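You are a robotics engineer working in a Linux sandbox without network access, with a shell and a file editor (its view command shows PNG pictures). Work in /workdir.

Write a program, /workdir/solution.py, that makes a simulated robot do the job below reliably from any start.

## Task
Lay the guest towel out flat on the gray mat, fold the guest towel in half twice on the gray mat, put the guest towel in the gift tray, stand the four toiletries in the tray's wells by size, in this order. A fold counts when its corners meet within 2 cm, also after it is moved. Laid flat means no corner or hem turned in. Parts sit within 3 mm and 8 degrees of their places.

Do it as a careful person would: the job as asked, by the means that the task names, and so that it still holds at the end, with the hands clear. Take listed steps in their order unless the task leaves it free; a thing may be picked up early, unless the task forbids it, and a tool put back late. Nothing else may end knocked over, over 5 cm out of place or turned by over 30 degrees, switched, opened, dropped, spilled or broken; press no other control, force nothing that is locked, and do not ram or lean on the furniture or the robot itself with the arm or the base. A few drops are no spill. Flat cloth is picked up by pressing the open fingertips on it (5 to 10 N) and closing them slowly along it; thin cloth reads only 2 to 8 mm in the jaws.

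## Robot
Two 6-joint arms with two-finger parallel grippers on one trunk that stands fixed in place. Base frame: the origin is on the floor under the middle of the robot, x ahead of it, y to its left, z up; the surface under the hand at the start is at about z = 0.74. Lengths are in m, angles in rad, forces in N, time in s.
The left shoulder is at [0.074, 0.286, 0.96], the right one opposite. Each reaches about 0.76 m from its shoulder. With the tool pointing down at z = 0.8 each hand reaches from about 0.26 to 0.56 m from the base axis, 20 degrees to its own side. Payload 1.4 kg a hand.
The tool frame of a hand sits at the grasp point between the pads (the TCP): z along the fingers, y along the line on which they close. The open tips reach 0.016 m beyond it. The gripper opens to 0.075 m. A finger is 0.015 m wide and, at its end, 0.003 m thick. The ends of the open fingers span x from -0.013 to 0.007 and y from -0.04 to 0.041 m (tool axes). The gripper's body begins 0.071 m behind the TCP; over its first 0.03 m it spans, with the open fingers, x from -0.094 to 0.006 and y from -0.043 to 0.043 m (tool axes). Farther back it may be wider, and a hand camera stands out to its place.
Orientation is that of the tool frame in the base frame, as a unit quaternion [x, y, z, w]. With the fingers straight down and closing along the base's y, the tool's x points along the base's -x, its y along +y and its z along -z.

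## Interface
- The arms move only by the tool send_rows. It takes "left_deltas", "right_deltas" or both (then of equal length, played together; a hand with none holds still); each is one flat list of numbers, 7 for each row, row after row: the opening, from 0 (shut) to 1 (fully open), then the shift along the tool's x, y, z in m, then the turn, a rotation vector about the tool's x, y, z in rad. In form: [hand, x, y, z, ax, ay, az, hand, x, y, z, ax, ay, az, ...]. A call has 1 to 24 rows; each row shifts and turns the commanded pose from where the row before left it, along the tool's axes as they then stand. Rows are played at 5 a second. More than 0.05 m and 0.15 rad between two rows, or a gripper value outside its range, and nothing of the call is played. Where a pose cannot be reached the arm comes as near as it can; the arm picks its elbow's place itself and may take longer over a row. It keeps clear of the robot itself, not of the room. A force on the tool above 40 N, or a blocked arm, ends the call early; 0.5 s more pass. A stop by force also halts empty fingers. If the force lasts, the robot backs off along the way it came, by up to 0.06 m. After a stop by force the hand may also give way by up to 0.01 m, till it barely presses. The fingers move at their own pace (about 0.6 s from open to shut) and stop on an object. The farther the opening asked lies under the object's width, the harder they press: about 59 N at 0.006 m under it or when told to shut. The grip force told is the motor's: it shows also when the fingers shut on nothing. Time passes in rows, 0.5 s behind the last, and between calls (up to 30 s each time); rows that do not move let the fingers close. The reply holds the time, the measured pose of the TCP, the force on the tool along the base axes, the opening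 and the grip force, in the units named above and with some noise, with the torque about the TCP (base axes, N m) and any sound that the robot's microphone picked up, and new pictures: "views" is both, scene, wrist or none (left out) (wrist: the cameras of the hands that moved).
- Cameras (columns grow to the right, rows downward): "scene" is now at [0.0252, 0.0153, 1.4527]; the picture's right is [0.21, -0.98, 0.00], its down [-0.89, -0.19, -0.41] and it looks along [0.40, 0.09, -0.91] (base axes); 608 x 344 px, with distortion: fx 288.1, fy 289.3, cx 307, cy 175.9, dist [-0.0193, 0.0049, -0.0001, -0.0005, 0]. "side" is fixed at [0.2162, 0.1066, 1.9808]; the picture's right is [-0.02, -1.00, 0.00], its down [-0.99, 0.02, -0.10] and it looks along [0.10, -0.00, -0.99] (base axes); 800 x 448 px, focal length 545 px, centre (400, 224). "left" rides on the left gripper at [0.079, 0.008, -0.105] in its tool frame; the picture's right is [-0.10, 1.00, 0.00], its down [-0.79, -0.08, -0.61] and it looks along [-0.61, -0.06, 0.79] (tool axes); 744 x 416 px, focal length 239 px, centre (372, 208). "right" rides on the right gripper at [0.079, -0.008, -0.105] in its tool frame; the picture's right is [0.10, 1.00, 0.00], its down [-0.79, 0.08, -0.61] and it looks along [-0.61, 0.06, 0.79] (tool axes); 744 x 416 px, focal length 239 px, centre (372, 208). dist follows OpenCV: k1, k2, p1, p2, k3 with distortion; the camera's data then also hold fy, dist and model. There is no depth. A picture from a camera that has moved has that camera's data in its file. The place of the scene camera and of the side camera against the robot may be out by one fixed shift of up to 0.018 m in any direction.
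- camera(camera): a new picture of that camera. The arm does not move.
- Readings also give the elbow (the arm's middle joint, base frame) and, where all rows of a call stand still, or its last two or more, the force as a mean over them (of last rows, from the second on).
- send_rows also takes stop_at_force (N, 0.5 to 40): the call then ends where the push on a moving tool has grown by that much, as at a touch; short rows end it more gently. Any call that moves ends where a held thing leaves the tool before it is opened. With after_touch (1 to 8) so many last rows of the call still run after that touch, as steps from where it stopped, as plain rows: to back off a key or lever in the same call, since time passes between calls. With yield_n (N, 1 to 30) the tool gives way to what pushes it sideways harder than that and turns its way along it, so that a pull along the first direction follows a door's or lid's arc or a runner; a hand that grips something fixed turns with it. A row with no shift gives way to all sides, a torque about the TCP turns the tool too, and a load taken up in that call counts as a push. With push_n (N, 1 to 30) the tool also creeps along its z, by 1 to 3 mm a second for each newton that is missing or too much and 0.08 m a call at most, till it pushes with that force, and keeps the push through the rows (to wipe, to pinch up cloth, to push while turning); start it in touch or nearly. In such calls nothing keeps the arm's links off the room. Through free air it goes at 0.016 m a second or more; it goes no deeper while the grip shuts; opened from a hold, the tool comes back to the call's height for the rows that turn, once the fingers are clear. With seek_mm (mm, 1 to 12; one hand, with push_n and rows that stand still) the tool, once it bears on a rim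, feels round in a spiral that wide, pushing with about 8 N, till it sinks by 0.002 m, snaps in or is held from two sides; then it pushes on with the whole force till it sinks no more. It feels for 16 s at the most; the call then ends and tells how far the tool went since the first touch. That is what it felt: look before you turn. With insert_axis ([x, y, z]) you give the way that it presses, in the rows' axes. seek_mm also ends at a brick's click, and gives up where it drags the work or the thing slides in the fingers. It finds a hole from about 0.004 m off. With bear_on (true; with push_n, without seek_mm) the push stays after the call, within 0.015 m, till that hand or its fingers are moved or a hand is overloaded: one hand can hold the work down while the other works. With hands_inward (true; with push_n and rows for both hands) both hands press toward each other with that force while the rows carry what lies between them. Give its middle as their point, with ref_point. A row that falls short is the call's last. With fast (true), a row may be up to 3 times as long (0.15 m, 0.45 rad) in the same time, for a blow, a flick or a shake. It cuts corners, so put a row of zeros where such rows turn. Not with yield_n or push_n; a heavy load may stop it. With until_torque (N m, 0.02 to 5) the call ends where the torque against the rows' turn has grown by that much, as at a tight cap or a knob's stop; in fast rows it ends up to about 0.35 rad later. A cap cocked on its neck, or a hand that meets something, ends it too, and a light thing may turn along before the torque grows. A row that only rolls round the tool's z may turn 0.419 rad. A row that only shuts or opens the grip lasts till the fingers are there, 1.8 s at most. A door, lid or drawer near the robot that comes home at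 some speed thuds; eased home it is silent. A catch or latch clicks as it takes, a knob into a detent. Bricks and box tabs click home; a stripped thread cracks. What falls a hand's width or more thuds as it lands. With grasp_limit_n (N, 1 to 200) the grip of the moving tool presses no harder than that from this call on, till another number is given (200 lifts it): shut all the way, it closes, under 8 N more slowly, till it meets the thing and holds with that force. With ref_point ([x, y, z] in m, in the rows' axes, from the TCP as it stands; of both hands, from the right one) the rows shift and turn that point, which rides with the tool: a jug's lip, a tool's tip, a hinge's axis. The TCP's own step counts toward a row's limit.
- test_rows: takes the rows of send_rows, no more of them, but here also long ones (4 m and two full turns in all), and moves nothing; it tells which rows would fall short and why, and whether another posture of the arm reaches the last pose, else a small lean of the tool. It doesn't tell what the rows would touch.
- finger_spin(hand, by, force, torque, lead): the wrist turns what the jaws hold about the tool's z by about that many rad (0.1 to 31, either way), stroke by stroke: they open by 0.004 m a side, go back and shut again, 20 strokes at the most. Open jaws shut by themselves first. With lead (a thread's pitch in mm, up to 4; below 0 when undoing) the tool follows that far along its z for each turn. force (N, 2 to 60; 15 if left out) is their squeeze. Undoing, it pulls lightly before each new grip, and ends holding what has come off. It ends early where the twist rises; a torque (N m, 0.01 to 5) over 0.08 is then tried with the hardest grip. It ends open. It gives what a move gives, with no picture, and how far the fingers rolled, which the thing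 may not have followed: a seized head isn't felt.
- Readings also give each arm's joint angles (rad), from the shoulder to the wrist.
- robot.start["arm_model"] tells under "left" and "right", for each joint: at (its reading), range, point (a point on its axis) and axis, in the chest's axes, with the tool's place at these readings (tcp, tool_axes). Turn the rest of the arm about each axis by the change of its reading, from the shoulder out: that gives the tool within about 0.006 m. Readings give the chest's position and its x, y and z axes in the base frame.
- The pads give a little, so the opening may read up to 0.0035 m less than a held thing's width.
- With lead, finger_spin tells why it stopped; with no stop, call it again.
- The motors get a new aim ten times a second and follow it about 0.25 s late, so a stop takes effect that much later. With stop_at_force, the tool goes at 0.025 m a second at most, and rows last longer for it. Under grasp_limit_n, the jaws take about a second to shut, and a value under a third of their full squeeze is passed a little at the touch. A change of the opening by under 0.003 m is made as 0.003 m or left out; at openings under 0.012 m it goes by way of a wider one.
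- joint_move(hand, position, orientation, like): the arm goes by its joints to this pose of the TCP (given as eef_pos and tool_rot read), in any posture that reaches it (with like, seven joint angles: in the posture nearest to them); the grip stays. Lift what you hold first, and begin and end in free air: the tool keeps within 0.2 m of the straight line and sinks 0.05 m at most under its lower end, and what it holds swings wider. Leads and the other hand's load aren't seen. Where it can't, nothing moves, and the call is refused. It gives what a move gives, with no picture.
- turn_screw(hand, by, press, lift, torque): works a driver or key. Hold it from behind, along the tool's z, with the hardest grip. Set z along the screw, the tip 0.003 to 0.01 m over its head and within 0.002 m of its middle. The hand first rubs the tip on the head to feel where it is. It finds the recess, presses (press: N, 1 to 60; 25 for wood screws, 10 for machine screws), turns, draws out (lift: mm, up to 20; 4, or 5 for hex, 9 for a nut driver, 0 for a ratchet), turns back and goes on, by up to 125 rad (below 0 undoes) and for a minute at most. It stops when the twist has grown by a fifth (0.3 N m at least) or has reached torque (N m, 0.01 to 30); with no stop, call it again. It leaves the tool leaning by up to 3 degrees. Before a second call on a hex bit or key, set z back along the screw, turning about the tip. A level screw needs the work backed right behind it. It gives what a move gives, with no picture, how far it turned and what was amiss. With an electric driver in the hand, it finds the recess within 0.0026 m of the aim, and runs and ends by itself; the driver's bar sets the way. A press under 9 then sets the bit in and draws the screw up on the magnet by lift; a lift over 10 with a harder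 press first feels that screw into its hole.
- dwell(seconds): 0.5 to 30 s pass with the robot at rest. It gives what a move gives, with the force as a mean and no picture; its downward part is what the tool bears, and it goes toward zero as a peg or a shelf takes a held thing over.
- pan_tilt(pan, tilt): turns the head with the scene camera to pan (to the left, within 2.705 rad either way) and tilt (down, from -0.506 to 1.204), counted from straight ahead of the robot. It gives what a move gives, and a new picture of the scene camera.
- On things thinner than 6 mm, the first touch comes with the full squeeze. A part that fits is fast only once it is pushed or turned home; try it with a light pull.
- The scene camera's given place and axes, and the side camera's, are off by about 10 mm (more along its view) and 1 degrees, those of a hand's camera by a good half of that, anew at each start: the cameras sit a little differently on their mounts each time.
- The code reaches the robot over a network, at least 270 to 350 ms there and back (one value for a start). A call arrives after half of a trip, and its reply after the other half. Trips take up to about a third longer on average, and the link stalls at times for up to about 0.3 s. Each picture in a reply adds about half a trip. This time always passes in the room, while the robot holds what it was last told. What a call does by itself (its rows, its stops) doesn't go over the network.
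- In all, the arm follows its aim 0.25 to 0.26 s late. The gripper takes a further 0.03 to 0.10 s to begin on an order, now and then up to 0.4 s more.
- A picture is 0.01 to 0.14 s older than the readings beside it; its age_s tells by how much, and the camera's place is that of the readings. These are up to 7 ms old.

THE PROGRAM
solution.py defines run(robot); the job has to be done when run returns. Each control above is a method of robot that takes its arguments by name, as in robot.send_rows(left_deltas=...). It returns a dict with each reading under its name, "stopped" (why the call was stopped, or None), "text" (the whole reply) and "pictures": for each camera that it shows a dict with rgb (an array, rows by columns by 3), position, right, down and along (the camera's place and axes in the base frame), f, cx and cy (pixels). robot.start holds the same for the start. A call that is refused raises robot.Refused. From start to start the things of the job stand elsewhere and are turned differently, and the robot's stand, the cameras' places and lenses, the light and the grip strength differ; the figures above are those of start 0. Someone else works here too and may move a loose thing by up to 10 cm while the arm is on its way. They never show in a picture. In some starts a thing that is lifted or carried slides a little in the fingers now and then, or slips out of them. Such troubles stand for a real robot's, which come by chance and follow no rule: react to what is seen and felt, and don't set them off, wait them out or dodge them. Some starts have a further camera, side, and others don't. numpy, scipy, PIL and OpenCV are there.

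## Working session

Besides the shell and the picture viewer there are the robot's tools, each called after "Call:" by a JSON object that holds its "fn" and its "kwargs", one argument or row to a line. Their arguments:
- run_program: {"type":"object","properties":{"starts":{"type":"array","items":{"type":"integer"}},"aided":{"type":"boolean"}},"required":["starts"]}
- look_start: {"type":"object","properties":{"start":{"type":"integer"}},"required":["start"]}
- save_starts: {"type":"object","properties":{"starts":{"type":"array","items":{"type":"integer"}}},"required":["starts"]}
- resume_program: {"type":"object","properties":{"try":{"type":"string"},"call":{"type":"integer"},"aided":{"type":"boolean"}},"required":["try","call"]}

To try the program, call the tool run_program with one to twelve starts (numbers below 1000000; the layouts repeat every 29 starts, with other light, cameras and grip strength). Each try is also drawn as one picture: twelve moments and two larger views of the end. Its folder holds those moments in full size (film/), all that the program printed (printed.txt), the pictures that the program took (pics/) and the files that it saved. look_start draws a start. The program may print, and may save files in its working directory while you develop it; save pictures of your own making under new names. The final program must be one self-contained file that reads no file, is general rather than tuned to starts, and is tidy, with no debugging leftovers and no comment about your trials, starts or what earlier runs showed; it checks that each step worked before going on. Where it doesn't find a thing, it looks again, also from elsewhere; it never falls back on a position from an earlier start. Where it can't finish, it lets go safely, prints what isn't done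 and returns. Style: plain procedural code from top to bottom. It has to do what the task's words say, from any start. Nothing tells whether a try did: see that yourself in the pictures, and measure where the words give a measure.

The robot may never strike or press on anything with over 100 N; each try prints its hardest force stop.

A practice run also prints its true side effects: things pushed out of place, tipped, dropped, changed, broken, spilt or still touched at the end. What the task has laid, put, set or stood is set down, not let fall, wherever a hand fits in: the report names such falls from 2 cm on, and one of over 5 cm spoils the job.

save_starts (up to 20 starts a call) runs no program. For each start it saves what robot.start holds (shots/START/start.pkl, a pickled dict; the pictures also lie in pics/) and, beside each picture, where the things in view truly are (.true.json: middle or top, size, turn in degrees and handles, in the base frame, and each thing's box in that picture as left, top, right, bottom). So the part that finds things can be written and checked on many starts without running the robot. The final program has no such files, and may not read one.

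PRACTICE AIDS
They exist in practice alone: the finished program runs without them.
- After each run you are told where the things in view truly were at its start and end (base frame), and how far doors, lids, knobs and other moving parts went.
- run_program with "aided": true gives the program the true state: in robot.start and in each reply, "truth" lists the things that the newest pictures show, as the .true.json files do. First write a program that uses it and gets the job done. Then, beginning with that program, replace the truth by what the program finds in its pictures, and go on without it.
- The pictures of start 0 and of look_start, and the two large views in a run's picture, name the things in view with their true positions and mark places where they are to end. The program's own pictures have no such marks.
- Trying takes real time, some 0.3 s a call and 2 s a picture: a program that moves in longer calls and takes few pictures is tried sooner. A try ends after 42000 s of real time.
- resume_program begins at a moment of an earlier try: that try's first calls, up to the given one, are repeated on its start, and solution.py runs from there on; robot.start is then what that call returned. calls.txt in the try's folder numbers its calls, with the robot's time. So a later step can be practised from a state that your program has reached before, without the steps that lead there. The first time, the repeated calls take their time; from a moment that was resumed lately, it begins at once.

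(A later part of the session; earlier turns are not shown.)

```bash
cd /workdir; cat src/h_cloth.py | sed -n 1,300p
```

```text
# ---------------------------------------------------------------- gripping cloth

DEPTH, INSET, LAYER = 0.026, 0.02, 0.0036
DICE = np.random.default_rng(0)
TURNS = np.stack(np.meshgrid(np.linspace(-1, 1, 9), np.arange(-18, 19) * 0.05, [0, 0.2, 0.45]), -1).reshape(-1, 3)


def clamp(edge_at, inward, side, depth=DEPTH, layers=1, play=0.3, floor=MAT_TOP):
    """A grip on an edge: one fingertip pins the cloth, on this side of the yaw, and the other scoops the edge up."""
    rise = LAYER * layers
    return dict(spot=edge_at + inward * depth, inward=inward, side=side, depth=depth, layers=layers, rise=rise, floor=floor,
                yaw=heading(inward) - side * np.pi / 2, tilt=0.0, play=play, kind="clamp", jaw=min(depth + 0.01 + 0.6 * rise, JAW))


def landing(edge_at, inward, side, depth=DEPTH, layers=1, floor=MAT_TOP, play=0.3):
    """A grip as it sets its edge down: only the pinning fingertip touches."""
    return {**clamp(edge_at, inward, side, depth, layers, play, floor), "kind": "landing"}


def nip(outer, inward, side, jaw, floor):
    """A grip on all four layers from above: both fingertips draw them up into a ridge."""
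    return {**clamp(outer, inward, side, jaw / 2, 4, 0.1, floor), "kind": "nip", "jaw": jaw}


def clamp_pose(grip, jaw, yaw, tilt, lean):
    """The fingertips' middle and the hand's angles when a grip has closed to this opening."""
    jaw = jaw * (grip["kind"] != "nip")
    cant = {"clamp": np.arcsin(grip["rise"] / max(jaw, 0.008 + 1.1 * grip["rise"])), "landing": -0.12, "nip": 0.0}[grip["kind"]] - lean
    place = grip["spot"] - grip["side"] * left_of(ray(yaw)) * jaw * np.cos(cant)[..., None] / 2
    height = grip["floor"] + grip["rise"] - jaw * np.sin(cant) / 2 + 0.005 * np.abs(np.sin(tilt))
    return at(place, height), np.stack([yaw, grip["side"] * cant, tilt], -1)


def clamp_step(grip, jaw, shift, rows=1):
    tip, angles = clamp_pose(grip, max(jaw, 0.004 + grip["rise"]), *grip["turn"])
    return tip_step(tip + shift, grip_axes(angles), jaw, rows)


def fit_turn(hand, grip):
    """Choose the yaw, tilt and lean that reach and room allow for a grip; returns their cost."""
    def lack_of(turns):
        lack = 0.0
        for jaw in (grip["jaw"], 0.004 + grip["rise"]):
            tip, angles = clamp_pose(grip, jaw, *turns.T)
            axes = grip_axes(angles)
            pressed = tip - axes[..., 2] * TIP - UP * 0.006
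            lack = lack + shortfall(hand, tip, axes, jaw) + np.maximum(0.5 - reach_margin(hand, pressed, axes) / 0.09, 0)
        return lack
    allowed = ((TURNS[:, 2] == 0) | (grip["kind"] == "landing")) & (np.abs(TURNS[:, 1]) < (0.31 if grip["layers"] > 2 else 1))
    changes = TURNS[allowed] * [grip["play"], 1, 1] - [0, grip["tilt"], 0]
    options = changes + [grip["yaw"], grip["tilt"], 0]
    grip["turn"], cost = cheapest(options, length(changes * [2, 1, 0.8]), lack_of)
    return cost


def holding(hand, least=0.0008):
    return state["jaw"][hand] == 0 and grip_width(hand) > least


def press(hand, force, rows, highest):
    """Let the fingertips sink till they bear on what is under them, which is hardly higher than this."""
    down = {"insert_axis": (-state["aim"][hand][1][2]).tolist()} if abs(aimed_angles(hand)[2]) > 0.15 else {}
    for _ in range(3):
        move({hand: [step(rows=rows)]}, push_n=force, **down)
        if fingertip(hand)[2] < highest:
            break
    for _ in range(4):
        if state["reply"][hand + "_ft_force"][2] < 5:
            move({hand: [step(state["aim"][hand][0] - UP * 0.003), step(rows=2)]})


def lift_off(hand):
    move({hand: [step(state["aim"][hand][0] + UP * 0.02, rows=2), air_step(hand, aimed_tip(hand) + UP * 0.07, aimed_angles(hand), rows=2)]})


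def slide(spot, shift, spin=0.0):
    """Press on the cloth with the open fingertips and push it along, turning it about them; returns whether they got there."""
    options, level = [], ground(spot) + 0.004
    for hand in HANDS:
        wish = np.array([(bearing(hand, spot) + bearing(hand, spot + shift) - spin) / 2, 0.0, 0.0])
        angles, cost = eased(hand, at(spot, level), wish, JAW)
        last, more = eased(hand, at(spot + shift, level), angles + [spin, 0, 0], JAW)
        options.append((cost + more + 3 * (abs(angles[1]) + abs(last[1])) + length(spot - arm_base(hand)), hand, angles, last))
    cost, hand, angles, last = min(options, key=lambda option: option[0])
    log("slide", hand, round(cost, 2), spot, shift, spin, angles, last)
    park([other for other in HANDS if other != hand])
    if cost > 16 or not travel({hand: (at(spot, level + 0.055), angles)}, JAW):
        return False
    move({hand: [tip_step(at(spot, level + 0.03), grip_axes(angles), rows=3)]})
    press(hand, 6.5, 12, level + 0.018)
    log("pressed", fingertip(hand)[2] - level)
    there = move({hand: [tip_step(aimed_tip(hand) + at(shift, 0.0), grip_axes(last)), step(rows=2)]}, 0.012, push_n=6.5)
    lift_off(hand)
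    return there


def take(grips, rim, squeeze=200):
    """Grip the cloth where it lies as the rim tells, scooping deeper with each try; returns whether the hands hold it."""
    park([h for h in HANDS if h not in grips and not holding(h)])
    for least in (0.0022, 0.0016, 0.0012):
        if max(fit_turn(h, grip) for h, grip in grips.items()) > 14:
            return False
        poses = {h: clamp_pose(grip, grip["jaw"], *grip["turn"]) for h, grip in grips.items()}
        if not travel({h: (tip + UP * 0.06, angles) for h, (tip, angles) in poses.items()}, JAW, "wrist"):
            return False
        shifts, over, closing = {}, {}, {}
        for hand, grip in grips.items():
            stack = grip["floor"] + grip["rise"] - ground(grip["spot"])
            shifts[hand] = drift(seen(hand), rim, grip["spot"], 0.06 + 4 * stack, grip["floor"] + grip["rise"])
            log("drift", hand, shifts[hand], grip["turn"], grip["spot"])
            if shifts[hand] is None or fit_turn(hand, {**grip, "spot": grip["spot"] + shifts[hand]}) > 16:
                return False
            over[hand] = clamp_step(grip, grip["jaw"], at(shifts[hand], 0.007 + 0.65 * stack), 3)
        if not move({h: [leg] for h, leg in over.items()}):
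            return False
        settle({h: leg[:2] for h, leg in over.items()}, 0.002, 2)
        for hand, grip in grips.items():
            level = grip["floor"] + grip["rise"]
            press(hand, grip.get("force", 6.5), 8 + int((level - ground(grip["spot"])) / 0.004), level + 0.02)
            tip, angles = poses[hand]
            log("down", hand, fingertip(hand) - tip - at(shifts[hand], 0.0), grip_angles(measured(hand)[1]), state["reply"][hand + "_ft_force"])
            sunk = aimed_tip(hand) - tip + at(-0.008 * ray(angles[0]) * np.sin(angles[2]), 0.001 - 0.002 * ramp(length(tip[:2] - arm_base(hand)), 0.22, 0.32))
            closing[hand] = [clamp_step(grip, jaw, sunk) for jaw in np.arange(grip["jaw"], 0.0085 + grip["rise"], -0.004)]
            closing[hand] += [clamp_step(grip, 0.0, sunk + UP * 0.0003 * k) for k in range(4)]
        if grip["kind"] == "nip":
            move({hand: [step(jaw=0.026, rows=8)]}, push_n=8.0, grasp_limit_n=200)
            move({hand: [step(jaw=0.0, rows=3), step(rows=3)]}, views=DEV_VIEWS, grasp_limit_n=squeeze)
        else:
            move({h: legs[:-4] for h, legs in closing.items()}, grasp_limit_n=200)
            move({h: legs[-4:] for h, legs in closing.items()}, views=DEV_VIEWS, grasp_limit_n=squeeze)
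        for hand, grip in grips.items():
            if state["jaw"][hand] > 0 or state["reply"][hand + "_finger_force"] < min(25, 0.6 * squeeze):
                move({hand: [step(jaw=0.0), step(rows=2)]})
                log("squeeze", state["reply"][hand + "_finger_force"])
            log("closed", hand, fingertip(hand) - clamp_pose(grip, 0.004 + grip["rise"], *grip["turn"])[0] - at(shifts[hand], 0.0), grip_width(hand), state["reply"][hand + "_ft_force"])
            if holding(hand, least):
                grip["spot"] = grip["spot"] + shifts[hand]
            else:
                move({hand: [step(jaw=grip["jaw"], rows=4)]})
                grip["rise"] += 0.0018
        grips = {h: grip for h, grip in grips.items() if not holding(h)}
        if not grips:
            return True
    return False


def carry(tracks, speed=0.035, views=None):
    """Lead gripping hands along their tracks (fingertip place and wished angles); returns whether they still hold."""
    paths, before = {h: [] for h in tracks}, {h: (aimed_tip(h), aimed_angles(h)) for h in tracks}
    for stops in zip(*tracks.values()):
        after = {h: (tip, unwound(h, tip, wish)) for h, (tip, wish) in zip(tracks, stops)}
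        count = 1 + int(max(length(after[h][0] - before[h][0]) for h in tracks) / (2.01 * speed + 0.02))
        for hand in tracks:
            paths[hand] += [air_step(hand, *(a + (b - a) * k / count for a, b in zip(before[hand], after[hand])))
                            for k in range(1, count + 1)]
        before = after
    return move(paths, speed, views) and all(holding(h) for h in tracks)


def hover(grip, back, height, cant):
    """A track's stop over a grip's place, so far toward the cloth's body, with the fingers leaning that way."""
    yaw, tilt, lean = grip["turn"]
    return at(grip["spot"] + grip["inward"] * back, grip["floor"] + height), (yaw, grip["side"] * (cant - 1.5 * lean), tilt)


def laying(grip, hang, drag):
    """The track that brushes hanging cloth down, so that it lies flat behind its edge when that has come to a grip's place."""
    stops = [(hang + drag + 0.01, hang + 0.04, 0.15), (hang + drag - 0.025, hang, 0.25),
             (hang + drag - 0.08, hang - 0.045, 0.3), (0.025, 0.028 + grip["rise"], 0.3)]
    return [hover(grip, *stop) for stop in stops]


def steady_tilt(hand, grip, track_of):
    """Give a grip the tilt that also serves the track that goes with it; returns what the two cost."""
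    fit_turn(hand, grip)
    grip["tilt"] = grip["turn"][1]
    for tip, (yaw, cant, _) in track_of(grip):
        grip["tilt"] = eased(hand, tip, (yaw, cant, grip["tilt"]), 0.008)[0][2]
    cost = fit_turn(hand, grip)
    return cost + 0.5 * abs(grip["turn"][1]) + max(eased(hand, tip, wish, 0.008)[1] for tip, wish in track_of(grip))


def poise(grips, height=0.012):
    """Bring the held edges to rest so high over their places, in the posture in which they are set down."""
    over = {h: clamp_step(grip, 0.0, UP * height, 2) for h, grip in grips.items()}
    move({h: [leg] for h, leg in over.items()})
    settle({h: leg[:2] for h, leg in over.items()})


def set_down(grips, height=0.012, brush=0.0):
    """From their poise: pin the held edges, let them unroll, brush over them so far, and lift the hands off."""
    paths = {}
    for hand, grip in grips.items():
        (aim_p, aim_R), (p, R, _, _) = state["aim"][hand], clamp_step(grip, 0.0, UP * height)
        log("set", hand, measured(hand)[0] - p, grip["spot"], grip["turn"])
        off, twist = aim_p - p - UP * 0.002, aim_R @ R.T
        legs = [clamp_step(grip, 0.0, off, 4)]
        legs += [clamp_step(grip, jaw, off) for jaw in np.linspace(0.008 + grip["rise"], grip["jaw"], 8)]
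        legs += [clamp_step(grip, grip["jaw"], off + UP * z, 2) for z in (0.0, V["brush"])]
        tip, angles = clamp_pose(grip, grip["jaw"], *grip["turn"])
        tip = tip + off - at(grip["inward"] * brush, 0.0)
        paths[hand] = [step(p, twist @ R, jaw, rows) for p, R, jaw, rows in legs]
        paths[hand] += [air_step(hand, tip + UP * z, angles, grip["jaw"], rows) for z, rows in ((V["brush"], 1 + int(brush / 0.01)), (0.04, 2), (0.07, 2))]
    move(paths)


def way_out(end, slope):
    """How far fingers that rise at a slope have to go back till the edge that they held has slid off."""
    return (end["depth"] + 0.028) / np.hypot(1, slope)


def slip_out(hand, end, drop, slope, widen):
    """Lower the slanted fingers so far, raise the upper one, and draw them out from under the edge that they hold."""
    p, R = state["aim"][hand]
    log("slip", fingertip(hand) - at(end["spot"], end["floor"]), grip_angles(measured(hand)[1]), grip_width(hand))
    jaw = max(grip_width(hand) + widen, 0.028)
    loose = p - UP * drop + R[:, 1] * np.sign(R[2, 1]) * (jaw - grip_width(hand)) / 2
    move({hand: [step(p - UP * drop, rows=3), step(loose, jaw=jaw, rows=3), step(rows=2)]}, views=DEV_VIEWS)
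    tw("opened")
    p = loose + at(-end["inward"], slope) * way_out(end, slope)
    move({hand: [step(p, rows=9), air_step(hand, p + R[:, 2] * TIP + UP * 0.05, aimed_angles(hand) * [1, 0.5, 1], jaw + 0.02, 3)]})


def stroke(hand, start, end, height):
    """Draw the trailing fingertips from one place to another, just above the cloth, which pushes humps out of it."""
    lying = landing(end, unit(start - end), 1 if np.cos(heading(end - start) + np.pi / 2 - bearing(hand, end)) > 0 else -1, 0.0)
    lying["turn"] = np.array([lying["yaw"], 0.0, 0.0])
    run = length(start - end)
    if travel({hand: hover(lying, run, height + 0.035, 0.3)}, 0.008):
        over = air_step(hand, *hover(lying, run, height + 0.008, 0.3), rows=3)
        move({hand: [over]})
        settle({hand: over[:2]})
        move({hand: [air_step(hand, *hover(lying, back, height, 0.3), rows=2) for back in np.linspace(run, 0, 5)]})
        log("stroked", fingertip(hand)[2] - MAT_TOP)
        move({hand: [air_step(hand, *hover(lying, 0.0, height + 0.05, 0.15))]})


def open_hands(hands):
    for hand in hands:
        if state["jaw"][hand] == 0:
            move({hand: [air_step(hand, aimed_tip(hand) + UP * z, aimed_angles(hand), 0.04, 3) for z in (0.0, 0.06)]})


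def let_go():
    """Trail whatever cloth the hands hold down onto the mat, and open them."""
    held = [h for h in HANDS if holding(h) and aimed_tip(h)[2] > 0.82]
    open_hands([h for h in HANDS if h not in held])
    if held:
        park([h for h in HANDS if h not in held])
        first = {"left": 0.15 if len(held) > 1 else -0.03, "right": -0.15 if len(held) > 1 else -0.08}
        carry({h: [(at(from_frame(stop, state["place"]), z), aimed_angles(h) * [1, 0, 0])
                   for stop, z in (([0.14, first[h]], 0.95), ([0.02, SIDE[h] * 0.15], 0.77))] for h in held})
        open_hands(held)


# ---------------------------------------------------------------- laying the towel flat

def room_around(points):
    """How far these places on the mat are from all that stands on it."""
    return np.min([box_distance(in_frame(points, pose), half) - rounding for pose, half, rounding, _ in state["solids"].values()], 0)


def work_place():
    """Where the flat towel lies best for both hands: the middle of its near hem, and the heading across it."""
    mat, options = state["mat"], []
    near, edges = max(0.014 - MAT[0], 0.255 - mat[0]), box_points([0, -LONG / 2, 0], [SHORT, LONG / 2, 0], (9, 9, 1))[:, :2]
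    places = np.array([np.append(from_frame([near, v], mat), mat[2]) for v in np.arange(-0.15, MAT[1] - LONG / 2 - 0.02, 0.01)])
    rooms = np.array([room_around(from_frame(edges, place)).min() for place in places])
    for k in np.nonzero(rooms >= min(0.025, rooms.max()))[0][:8]:
        place = places[k]
        grip = clamp(from_frame([0.0, INSET - LONG / 2], place), ray(place[2]), -1)
        far = turned_over(grip, from_frame([SHORT / 2 + 0.022, -LONG / 2], place), -left_of(ray(mat[2])), INSET + 0.01, DEPTH)
        cost = fit_turn("right", grip) + fit_turn("right", far)
        cost += fit_turn("left", clamp(from_frame([0.09, -LONG / 2], place), left_of(ray(mat[2])), 1, 0.035, 2, 0.15))
        options.append(cost - 8 * min(rooms[k], 0.045) + 2 * place[1])
    log("place", np.round(options, 2))
    return places[rooms >= min(0.025, rooms.max())][np.argmin(options)]


def depths(rim, cell=0.015):
    """Places on the cloth, and how far within its rim they lie."""
    spots = plan_grid(cell, rim.min(0), rim.max(0)).reshape(-1, 2)
    within = np.array([cv2.pointPolygonTest(rim.astype(np.float32), spot, True) for spot in spots.astype(np.float32).tolist()])
    return spots[within > 0], within[within > 0]


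def fetch(rim):
    """Take the towel by a ridge in its middle, lift it clear of everything and hold it over the work place."""
    spots, within = depths(rim)
    walls = clearance(at(spots, FLOOR + 0.009))
    options = []
    for spot in spots[np.argsort(-np.minimum(within, 0.035) - 2 * np.minimum(np.where(walls < 0.009, walls - 0.04, 0), 0) + 0.1 * length(spots - rim.mean(0)))[:6]]:
        for hand in HANDS:
            for inward in ray(bearing(hand, spot) + np.array([0.5, 0.25, 0.75]) * np.pi):
                grip = nip(spot - inward * 0.025, inward, 1, 0.05, ground(spot))
                options.append((fit_turn(hand, grip) + length(spot - arm_base(hand)) + DICE.random(), hand, grip))
    _, hand, grip = min(options, key=lambda option: option[0])
    log("fetch", _, hand, grip["spot"])
    if take({hand: grip}, rim) and grip_width(hand) < 0.024:
```

```bash
cd /workdir; cat src/h_cloth.py | sed -n 300,583p
```

```text
    if take({hand: grip}, rim) and grip_width(hand) < 0.024:
        top, yaw = from_frame([0.14, -0.06], state["place"]), aimed_angles(hand)[0]
        stops = (grip["spot"], 0.08), (grip["spot"], 0.25), (0.8 * grip["spot"] + 0.2 * top, 0.38), (top, 0.38)
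        carry({hand: [(at(xy, MAT_TOP + z), (yaw, 0.0, 3.2 * max(z - 0.11, 0))) for xy, z in stops]}, 0.03)


def corner_clamp(tip, onward, side, inset=INSET, depth=DEPTH):
    """A grip on the hem that runs on from a tip, or on the one that runs back from it."""
    along = tip["on"] if onward else tip["back"]
    grip = clamp(tip["at"] + along * inset, left_of(along) * (1 if onward else -1), side, depth, play=0.45)
    return {**grip, "inset": inset, "corner": tip["at"], "onward": onward}


def free_corner(rim, shown, place, pull, chance):
    """A grip for the left hand on what looks most like a free corner; chance varies the choice.

    A pull above zero favours corners near a place, one below zero those far from it."""
    options = []
    for tip in tips(rim, shown):
        looks = 0.8 * abs(tip["angle"] - 1.57) + pull * length(tip["at"] - place) - 2 * (pull > 0) + 3 * tip["at"][0] + chance * DICE.random()
        for side in (1, -1):
            grip = corner_clamp(tip, False, side)
            options.append((looks + 0.3 * fit_turn("left", grip) + 0.3 * (side > 0), grip))
    cost, grip = min(options, key=lambda option: option[0], default=(np.inf, None))
    return grip if cost < 1.5 + chance else None


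def anchor_for(middle):
    """Where a swung corner is best put down: well away from the heap, on its near right, and handy for the right hand."""
    place = state["place"]
    spots = from_frame(plan_grid(0.015, (0.0, -LONG / 2 - 0.06), (0.11, 0.0)).reshape(-1, 2), place)
    far, room = length(spots - middle), room_around(spots)
    cost = 6 * np.abs(spots[:, 0] - middle[0] + 0.09) + 30 * np.maximum(0.295 - far, 0) + 1.5 * np.maximum(far - 0.32, 0)
    cost += 15 * np.maximum(0.045 - room, 0) + 10 * (room < 0.025) + 6 * np.maximum(length(spots - arm_base("right")) - 0.54, 0)
    best = np.argsort(cost)[:8]
    cost = cost[best] + [0.6 * fit_turn("right", clamp(spot + [0.0, INSET], ray(place[2]), -1)) for spot in spots[best]]
    return np.append(spots[best[cost.argmin()]], place[2] + 0.2)


def swing(grip, middle, low):
    """Open the heap by the held corner, which ends within the right hand's reach; returns where, or None.

    Low, the corner peels the heap open over its far side; otherwise the towel is hung up and trailed out."""
    top = from_frame([0.13, LONG / 2 + 0.07], state["place"])
    anchor = anchor_for(middle if low else top)
    end = landing(from_frame([INSET, 0.0], anchor), left_of(ray(anchor[2])), -grip["side"] if low else 1, play=0.9)
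    log("anchor", anchor, anchor[:2] - middle, fit_turn("left", end), end["turn"])
    start, first, last = aimed_tip("left")[:2], aimed_angles("left")[0], unwound("left", end["spot"], end["turn"])[0]
    if low:
        out, over = middle[0] + 0.09, min(anchor[1], middle[1] - 0.28)
        stops = [((start + [out, start[1] - 0.03]) / 2, 0.075), ([out, start[1] - 0.04], 0.1), ([out - 0.01, (start[1] + over) / 2 - 0.03], 0.1),
                 ([out - 0.04, over], 0.1), (from_frame([0.05, -0.005], anchor), 0.08)]
        yaws = np.linspace(first, last, 6)
    else:
        stops = [(start + (top - start) * run, z) for run, z in ((0.2, 0.14), (0.5, 0.26), (0.8, 0.37))] + [(top, 0.46)] * 6
        stops += [(top + (end["spot"] - top) * run, z) for run, z in ((0.06, 0.405), (0.26, 0.305), (0.55, 0.18), (0.85, 0.07))]
        yaws = [first, (first + bearing("left", start)) / 2] + [bearing("left", xy) for xy, _ in stops[1:-1]] + [last]
    track = [(at(xy, CLOTH_TOP + z), (yaw, 0.0, 3.2 * max(z - 0.11, 0))) for (xy, z), yaw in zip([(start, 0.035)] + stops, yaws)]
    if not carry({"left": track + [hover(end, 0.01, 0.025, 0.2)]}, 0.03):
        return None
    move({"left": [clamp_step(end, 0.0, UP * 0.012, 3)]})
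    set_down({"left": end})
    return anchor[:2]


def hem_pairs(rim, shown, corner):
    """Pairs of the rim's tips, in the rim's order, each with a doubt that they end a long hem.

    Where a corner is known to lie, its hems may still be gathered into pleats."""
    found, pairs = tips(rim, shown), []

    def run(a, b):
        return (b["index"] - a["index"]) % len(rim) * 0.002

    def short_hem(a, b):
        square = max(a["angle"], b["angle"]) < 1.95
        return square and 0.2 < length(b["at"] - a["at"]) < SHORT + 0.01 and 0.225 < run(a, b) < SHORT + 0.028 and bow(rim, a["at"], b["at"]) < 0.03
    for a in found:
        for b in found:
            chord = b["at"] - a["at"]
            known = corner is not None and min(length(tip["at"] - corner) for tip in (a, b)) < 0.07
            if 0.13 < length(chord) < LONG + 0.07 and run(a, b) < 0.5 and (known or not short_hem(a, b)):
                beside = any(short_hem(c, a) or short_hem(b, c) for c in found)
                doubt = 4 * sum(max(tip["angle"] - 1.85, 0) for tip in (a, b)) - 0.7 * beside + (-0.5 if known else 0.9 * (corner is not None))
                doubt += (3 if known else 6 if beside else 20) * max(0.3 - run(a, b), 0)
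                doubt += 12 * max(run(a, b) - 0.41, 0) + 15 * max(length(chord) - LONG, 0)
                aligned = a["on"] @ unit(chord), -b["back"] @ unit(chord)
                doubt += 4 * (1 - max(aligned))
                doubt += sum(4 * max(2.1 - c["angle"], 0) for c in found if 0 < run(a, c) < run(a, b))
                bulge = ((a["at"] - np.roll(rim, -a["index"], 0)[:int(run(a, b) / 0.002)]) @ left_of(unit(chord))).max()
                crossing = min(aligned) > 0.96 and max(a["angle"], b["angle"]) < 1.9 and 0.315 < length(chord) < LONG + 0.01
                pairs.append((min(doubt + 25 * max(bulge - 0.05, 0), 0.6 if crossing else np.inf), a, b))
    return pairs


def lean_apart(grips):
    """Lean hands that work close together away from each other."""
    for hand, other in (HANDS, HANDS[::-1]):
        across = grips[other]["spot"] - grips[hand]["spot"]
        grips[hand]["tilt"] = np.sign(across @ ray(grips[hand]["yaw"])) * np.clip((0.25 - length(across)) / 0.16, 0, 0.4)


def hem_grips(rim, a, b, near, inset, tucked):
    """Grips for both hands on the hem between two tips.

    What a straight hem lacks in length may be tucked in at one hand's end; that hand grips past the tuck, so that it falls open."""
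    straight, tuck, grips = bow(rim, a["at"], b["at"]) < 0.025, LONG - length(a["at"] - b["at"]), {}
    for hand, tip in (("right", b if near else a), ("left", a if near else b)):
        past = straight and hand == tucked and 0.03 < tuck < 0.085
        wide = straight and tuck < (0.03 if tucked else 0.04) and (tip["angle"] < 1.62 or hand == "right")
        grips[hand] = corner_clamp(tip, tip is a, -1 if near else 1, min(tuck + 0.022, 0.085) if past else inset if wide else INSET)
        grips[hand]["tuck"] = tuck * past
    if any(grip["tuck"] for grip in grips.values()):
        lean_apart(grips)
    return grips


def helpful_shift(rim, grips):
    """A shift of the towel that brings grips within the hands' reach and room, or None."""
    shifts = np.array([[0, 5], [0, -5], [-5, 0], [4, 0], [-4, 6], [-4, -6], [4, 6], [0, 10], [0, -10], [-9, 0], [-7, 9], [-7, -9]]) / 100
    for shift in shifts:
        if room_around(rim + shift).min() > min(room_around(rim).min(), 0.03) - 0.002 and (rim + shift)[:, 0].min() > 0.2:
            if all(fit_turn(h, {**grip, "spot": grip["spot"] + 0.8 * shift}) < 5 for h, grip in grips.items()):
                return shift
    return None


def long_hem(rim, shown, corner, far_doubt, inset, tucked):
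    """Grips for both hands on what looks like the corners of a long hem, or None, and the shift that the towel needs for them.

    A far doubt below zero doubts near hems."""
    pairs = [(doubt + max(far_doubt * np.sign(b["at"][1] - a["at"][1]), 0), a, b) for doubt, a, b in hem_pairs(rim, shown, corner)]
    beyond = []
    for doubt, a, b in sorted((pair for pair in pairs if pair[0] < max(1.5, far_doubt - 0.5)), key=lambda pair: pair[0])[:4]:
        run = unit(b["at"] - a["at"])[1]
        for near in [run < 0] + [run >= 0] * int(abs(run) < 0.45):
            grips = hem_grips(rim, a, b, near, inset, tucked)
            cost = sum(fit_turn(h, grip) for h, grip in grips.items())
            log("pair", true_pair(a["at"], b["at"]), round(doubt, 2), round(cost, 2), length(a["at"] - b["at"]), [g["inset"] for g in grips.values()], a["angle"], b["angle"])
            if cost < 10:
                return grips, None
            beyond.append(grips)
    for grips in beyond[:2]:
        shift = helpful_shift(rim, grips)
        if shift is not None:
            return grips, shift
    return None, None


def draw_along(rim, shift):
    """Shift a crumpled towel by its leading side, so that the rest follows."""
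    spots, within = depths(rim)
    offsets = spots - rim.mean(0)
    slide(spots[np.argmax(offsets @ unit(shift) - 0.5 * np.abs(offsets @ left_of(unit(shift))) + 4 * np.minimum(within, 0.035)
                          - 2 * np.maximum(0.27 - spots[:, 0] - min(shift[0], 0), 0) + 2 * np.minimum(room_around(spots + shift), 0.06))], shift)


def take_anew(hand, grips):
    """Find a corner that has shifted in the hand's own picture, and grip it there."""
    grip = grips[hand]
    if not travel({hand: (at(grip["spot"], 0.82), grip["turn"] * [1, 0, 0] + [0, 0, grip["turn"][1]])}, JAW, "wrist"):
        return False
    rim, shown = outline(seen(hand), grip["corner"], 0.11, 0.002)
    near = [] if rim is None else [tip for tip in tips(rim, shown) if length(tip["at"] - grip["corner"]) < 0.06]
    log("anew", hand, len(near))
    if near:
        grip.update(corner_clamp(min(near, key=lambda tip: tip["angle"]), grip["onward"], grip["side"], grip["inset"]), tilt=grip["tilt"])
    return bool(near) and take({hand: grip}, rim)


def take_both(grips, rim):
    """Grip a hem with both hands; where its ends lie close, the left one first draws its end out of the right one's way."""
    def taken(hands):
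        return take({h: grips[h] for h in hands}, rim) or all(holding(h) or take_anew(h, grips) for h in hands)
    apart = grips["left"]["spot"] - grips["right"]["spot"]
    if length(apart) > 0.25 or any(grip["tuck"] for grip in grips.values()):
        return taken(HANDS)
    if not taken(["left"]):
        return False
    tip, angles = aimed_tip("left"), aimed_angles("left") * [1, 0, 1]
    aside = tip[:2] + unit(unit(apart) + [0, 1]) * (0.27 - length(apart))
    return carry({"left": [(tip + UP * 0.025, angles), (at(aside, 0.79), angles)]}, 0.03) and taken(["right"])


def spread(held):
    """With a long hem in both hands: hang the towel, draw the hem taut, and lay the towel down toward the robot."""
    place, hang, lifts = state["place"], SHORT - DEPTH, {}
    sideways = {h: SIDE[h] * (LONG / 2 - grip["inset"] - grip["tuck"] - 0.001) for h, grip in held.items()}
    for hand, grip in held.items():
        start, first = aimed_tip(hand), aimed_angles(hand) * [1, 0, 1]
        top, wish = from_frame([0.1, sideways[hand] - SIDE[hand] * 0.018], place), np.array([place[2] + np.pi / 2, 0, first[2]])
        lifts[hand] = [(at(start[:2] + (top - start[:2]) * run - grip["inward"] * back, max(MAT_TOP + z, start[2])), first + (wish - first) * run)
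                       for run, back, z in ((0.0, 0.01, 0.025), (0.4, 0.035, 0.07), (0.8, 0.02, 0.18), (1, 0.0, 0.29), (1, 0.0, 0.29))]
    if not carry(lifts, 0.035, DEV_SCENE):
        return False
    sideways = {h: sideways[h] - SIDE[h] * 0.018 for h in HANDS}
    for stage in range(7):
        if stage:
            sideways = {h: sideways[h] + (SIDE[h] * 0.009 if stage < 3 else 0.018 * (h == "left")) for h in HANDS}
            move({h: [air_step(h, at(from_frame([0.1, sideways[h]], place), lift[-1][0][2]), lift[-1][1], rows=2), step()]
                  for h, lift in lifts.items()})
        lacking = sideways["left"] - sideways["right"] - length(fingertip("left") - fingertip("right"))
        log("stretch", stage, lacking)
        if lacking > (0.014 if stage < 2 else 0.008) or not all(holding(h) for h in HANDS):
            sideways = {h: sideways[h] - SIDE[h] * max(lacking / 2 - 0.003, 0) for h in HANDS}
            break
    tw("hung1")
    grips = {h: landing(from_frame([0.0, sideways[h]], place), ray(place[2]), -1) for h in HANDS}
    lean_apart(grips)
    for drag in (0.05, 0.035, 0.02, 0.005):
        costs = [steady_tilt(h, grip, lambda grip: laying(grip, hang, drag)) for h, grip in grips.items()]
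        if max(costs) < 10:
            break
    log("spread", lacking, drag, costs, [g["turn"] for g in grips.values()])
    tracks = {h: laying(grip, hang, drag) for h, grip in grips.items()}
    if not carry({h: track[:1] * 4 + track[1:] for h, track in tracks.items()}, 0.028):
        return False
    poise(grips)
    set_down(grips)
    return True


def lay_flat(lies):
    """Open the towel out until it lies flat at the work place; returns its rim, or None.

    It lies "heaped" as at the start, "askew" after a fold that hasn't worked, "unhandy" for the first fold, or "anyhow"."""
    best, spreads, stalled, swings, shifts, misses, corner = 0.0, 0, 0, 0, 0, 0, None
    for attempt in range(45):
        rim, shown = towel_outline()
        tw("look")
        uneven, opened, middle = unevenness(rim, shown, np.array([SHORT, LONG])), area(rim) / (LONG * SHORT), rim.mean(0)
        astray = np.abs(in_frame(middle, state["place"]) - [SHORT / 2, 0]).max()
        log("uneven", uneven, opened, lies, spreads, stalled, round(astray, 3))
        on_mat = box_distance(in_frame(rim, state["mat"]), MAT).max() < 0.002
        if uneven.max() < 1 and astray < 0.04 and on_mat and (attempt or lies != "unhandy"):
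            return rim
        if spent() > 1:
            break
        if misses > 2 or (room_around(rim) < -0.005).mean() > 0.35:
            fetch(rim)
            let_go()
            lies, misses, corner = "anyhow", 0, None
            continue
        if lies == "heaped" and not attempt:
            anchor = anchor_for(middle)[:2]
            crowded = max(0.3 - length(anchor - middle), 0) + max(0.055 - room_around(anchor), 0)
            if crowded > 0.02:
                slide(middle, ray(state["place"][2] + np.pi / 2) * min(crowded + 0.01, 0.09))
                continue
        if opened > best + 0.03:
            best, stalled = opened, 0
        if spreads:
            far_doubt = -0.8 if stalled % 2 or opened < 0.6 and not stalled else 0.5
        else:
            far_doubt = 3.0 if lies == "heaped" and swings == 1 else 0.3
        promising = opened > (0.42 if swings or lies == "anyhow" else 0.68) and stalled < 2 + 2 * ramp(opened, 0.6, 0.9)
        tucked = (None, "right", "right", "left", "right", "left")[min(spreads, 4 + spreads % 2)]
        grips, shift = long_hem(rim, shown, corner, far_doubt, 0.045 + 0.02 * (stalled > 1), tucked) if promising else (None, None)
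        if shift is not None and shifts < 2:
            draw_along(rim, shift)
            shifts, corner = shifts + 1, None if corner is None else corner + shift
            continue
        if grips and shift is None:
            done = take_both(grips, rim) and spread(grips)
            spreads, stalled, corner = spreads + done, stalled + 1, None if done or stalled else corner
            if not done and holding("left") and not holding("right") and aimed_tip("left")[2] > 0.82:
                log("LOST")
                open_hands(["right"])
                park(["right"])
                corner = swing(grips["left"], middle, False)
                best, spreads, swings = 0.0, 0, swings + 1
        else:
            if lies == "askew" and not swings:
                grip = free_corner(rim, shown, state["corners"], 14, 0.7 * misses)
            else:
                grip = free_corner(rim, shown, middle if corner is None else corner, -8, 0.7 * (attempt > 1))
            corner = swing(grip, middle, lies == "heaped" and not swings) if grip and take({"left": grip}, rim) else None
            done = corner is not None
            best, spreads, swings = 0.0, 0, swings + done
        shifts, misses = 0, 0 if done else misses + 1
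        if not done:
            log("MISS")
            let_go()
    return None
```

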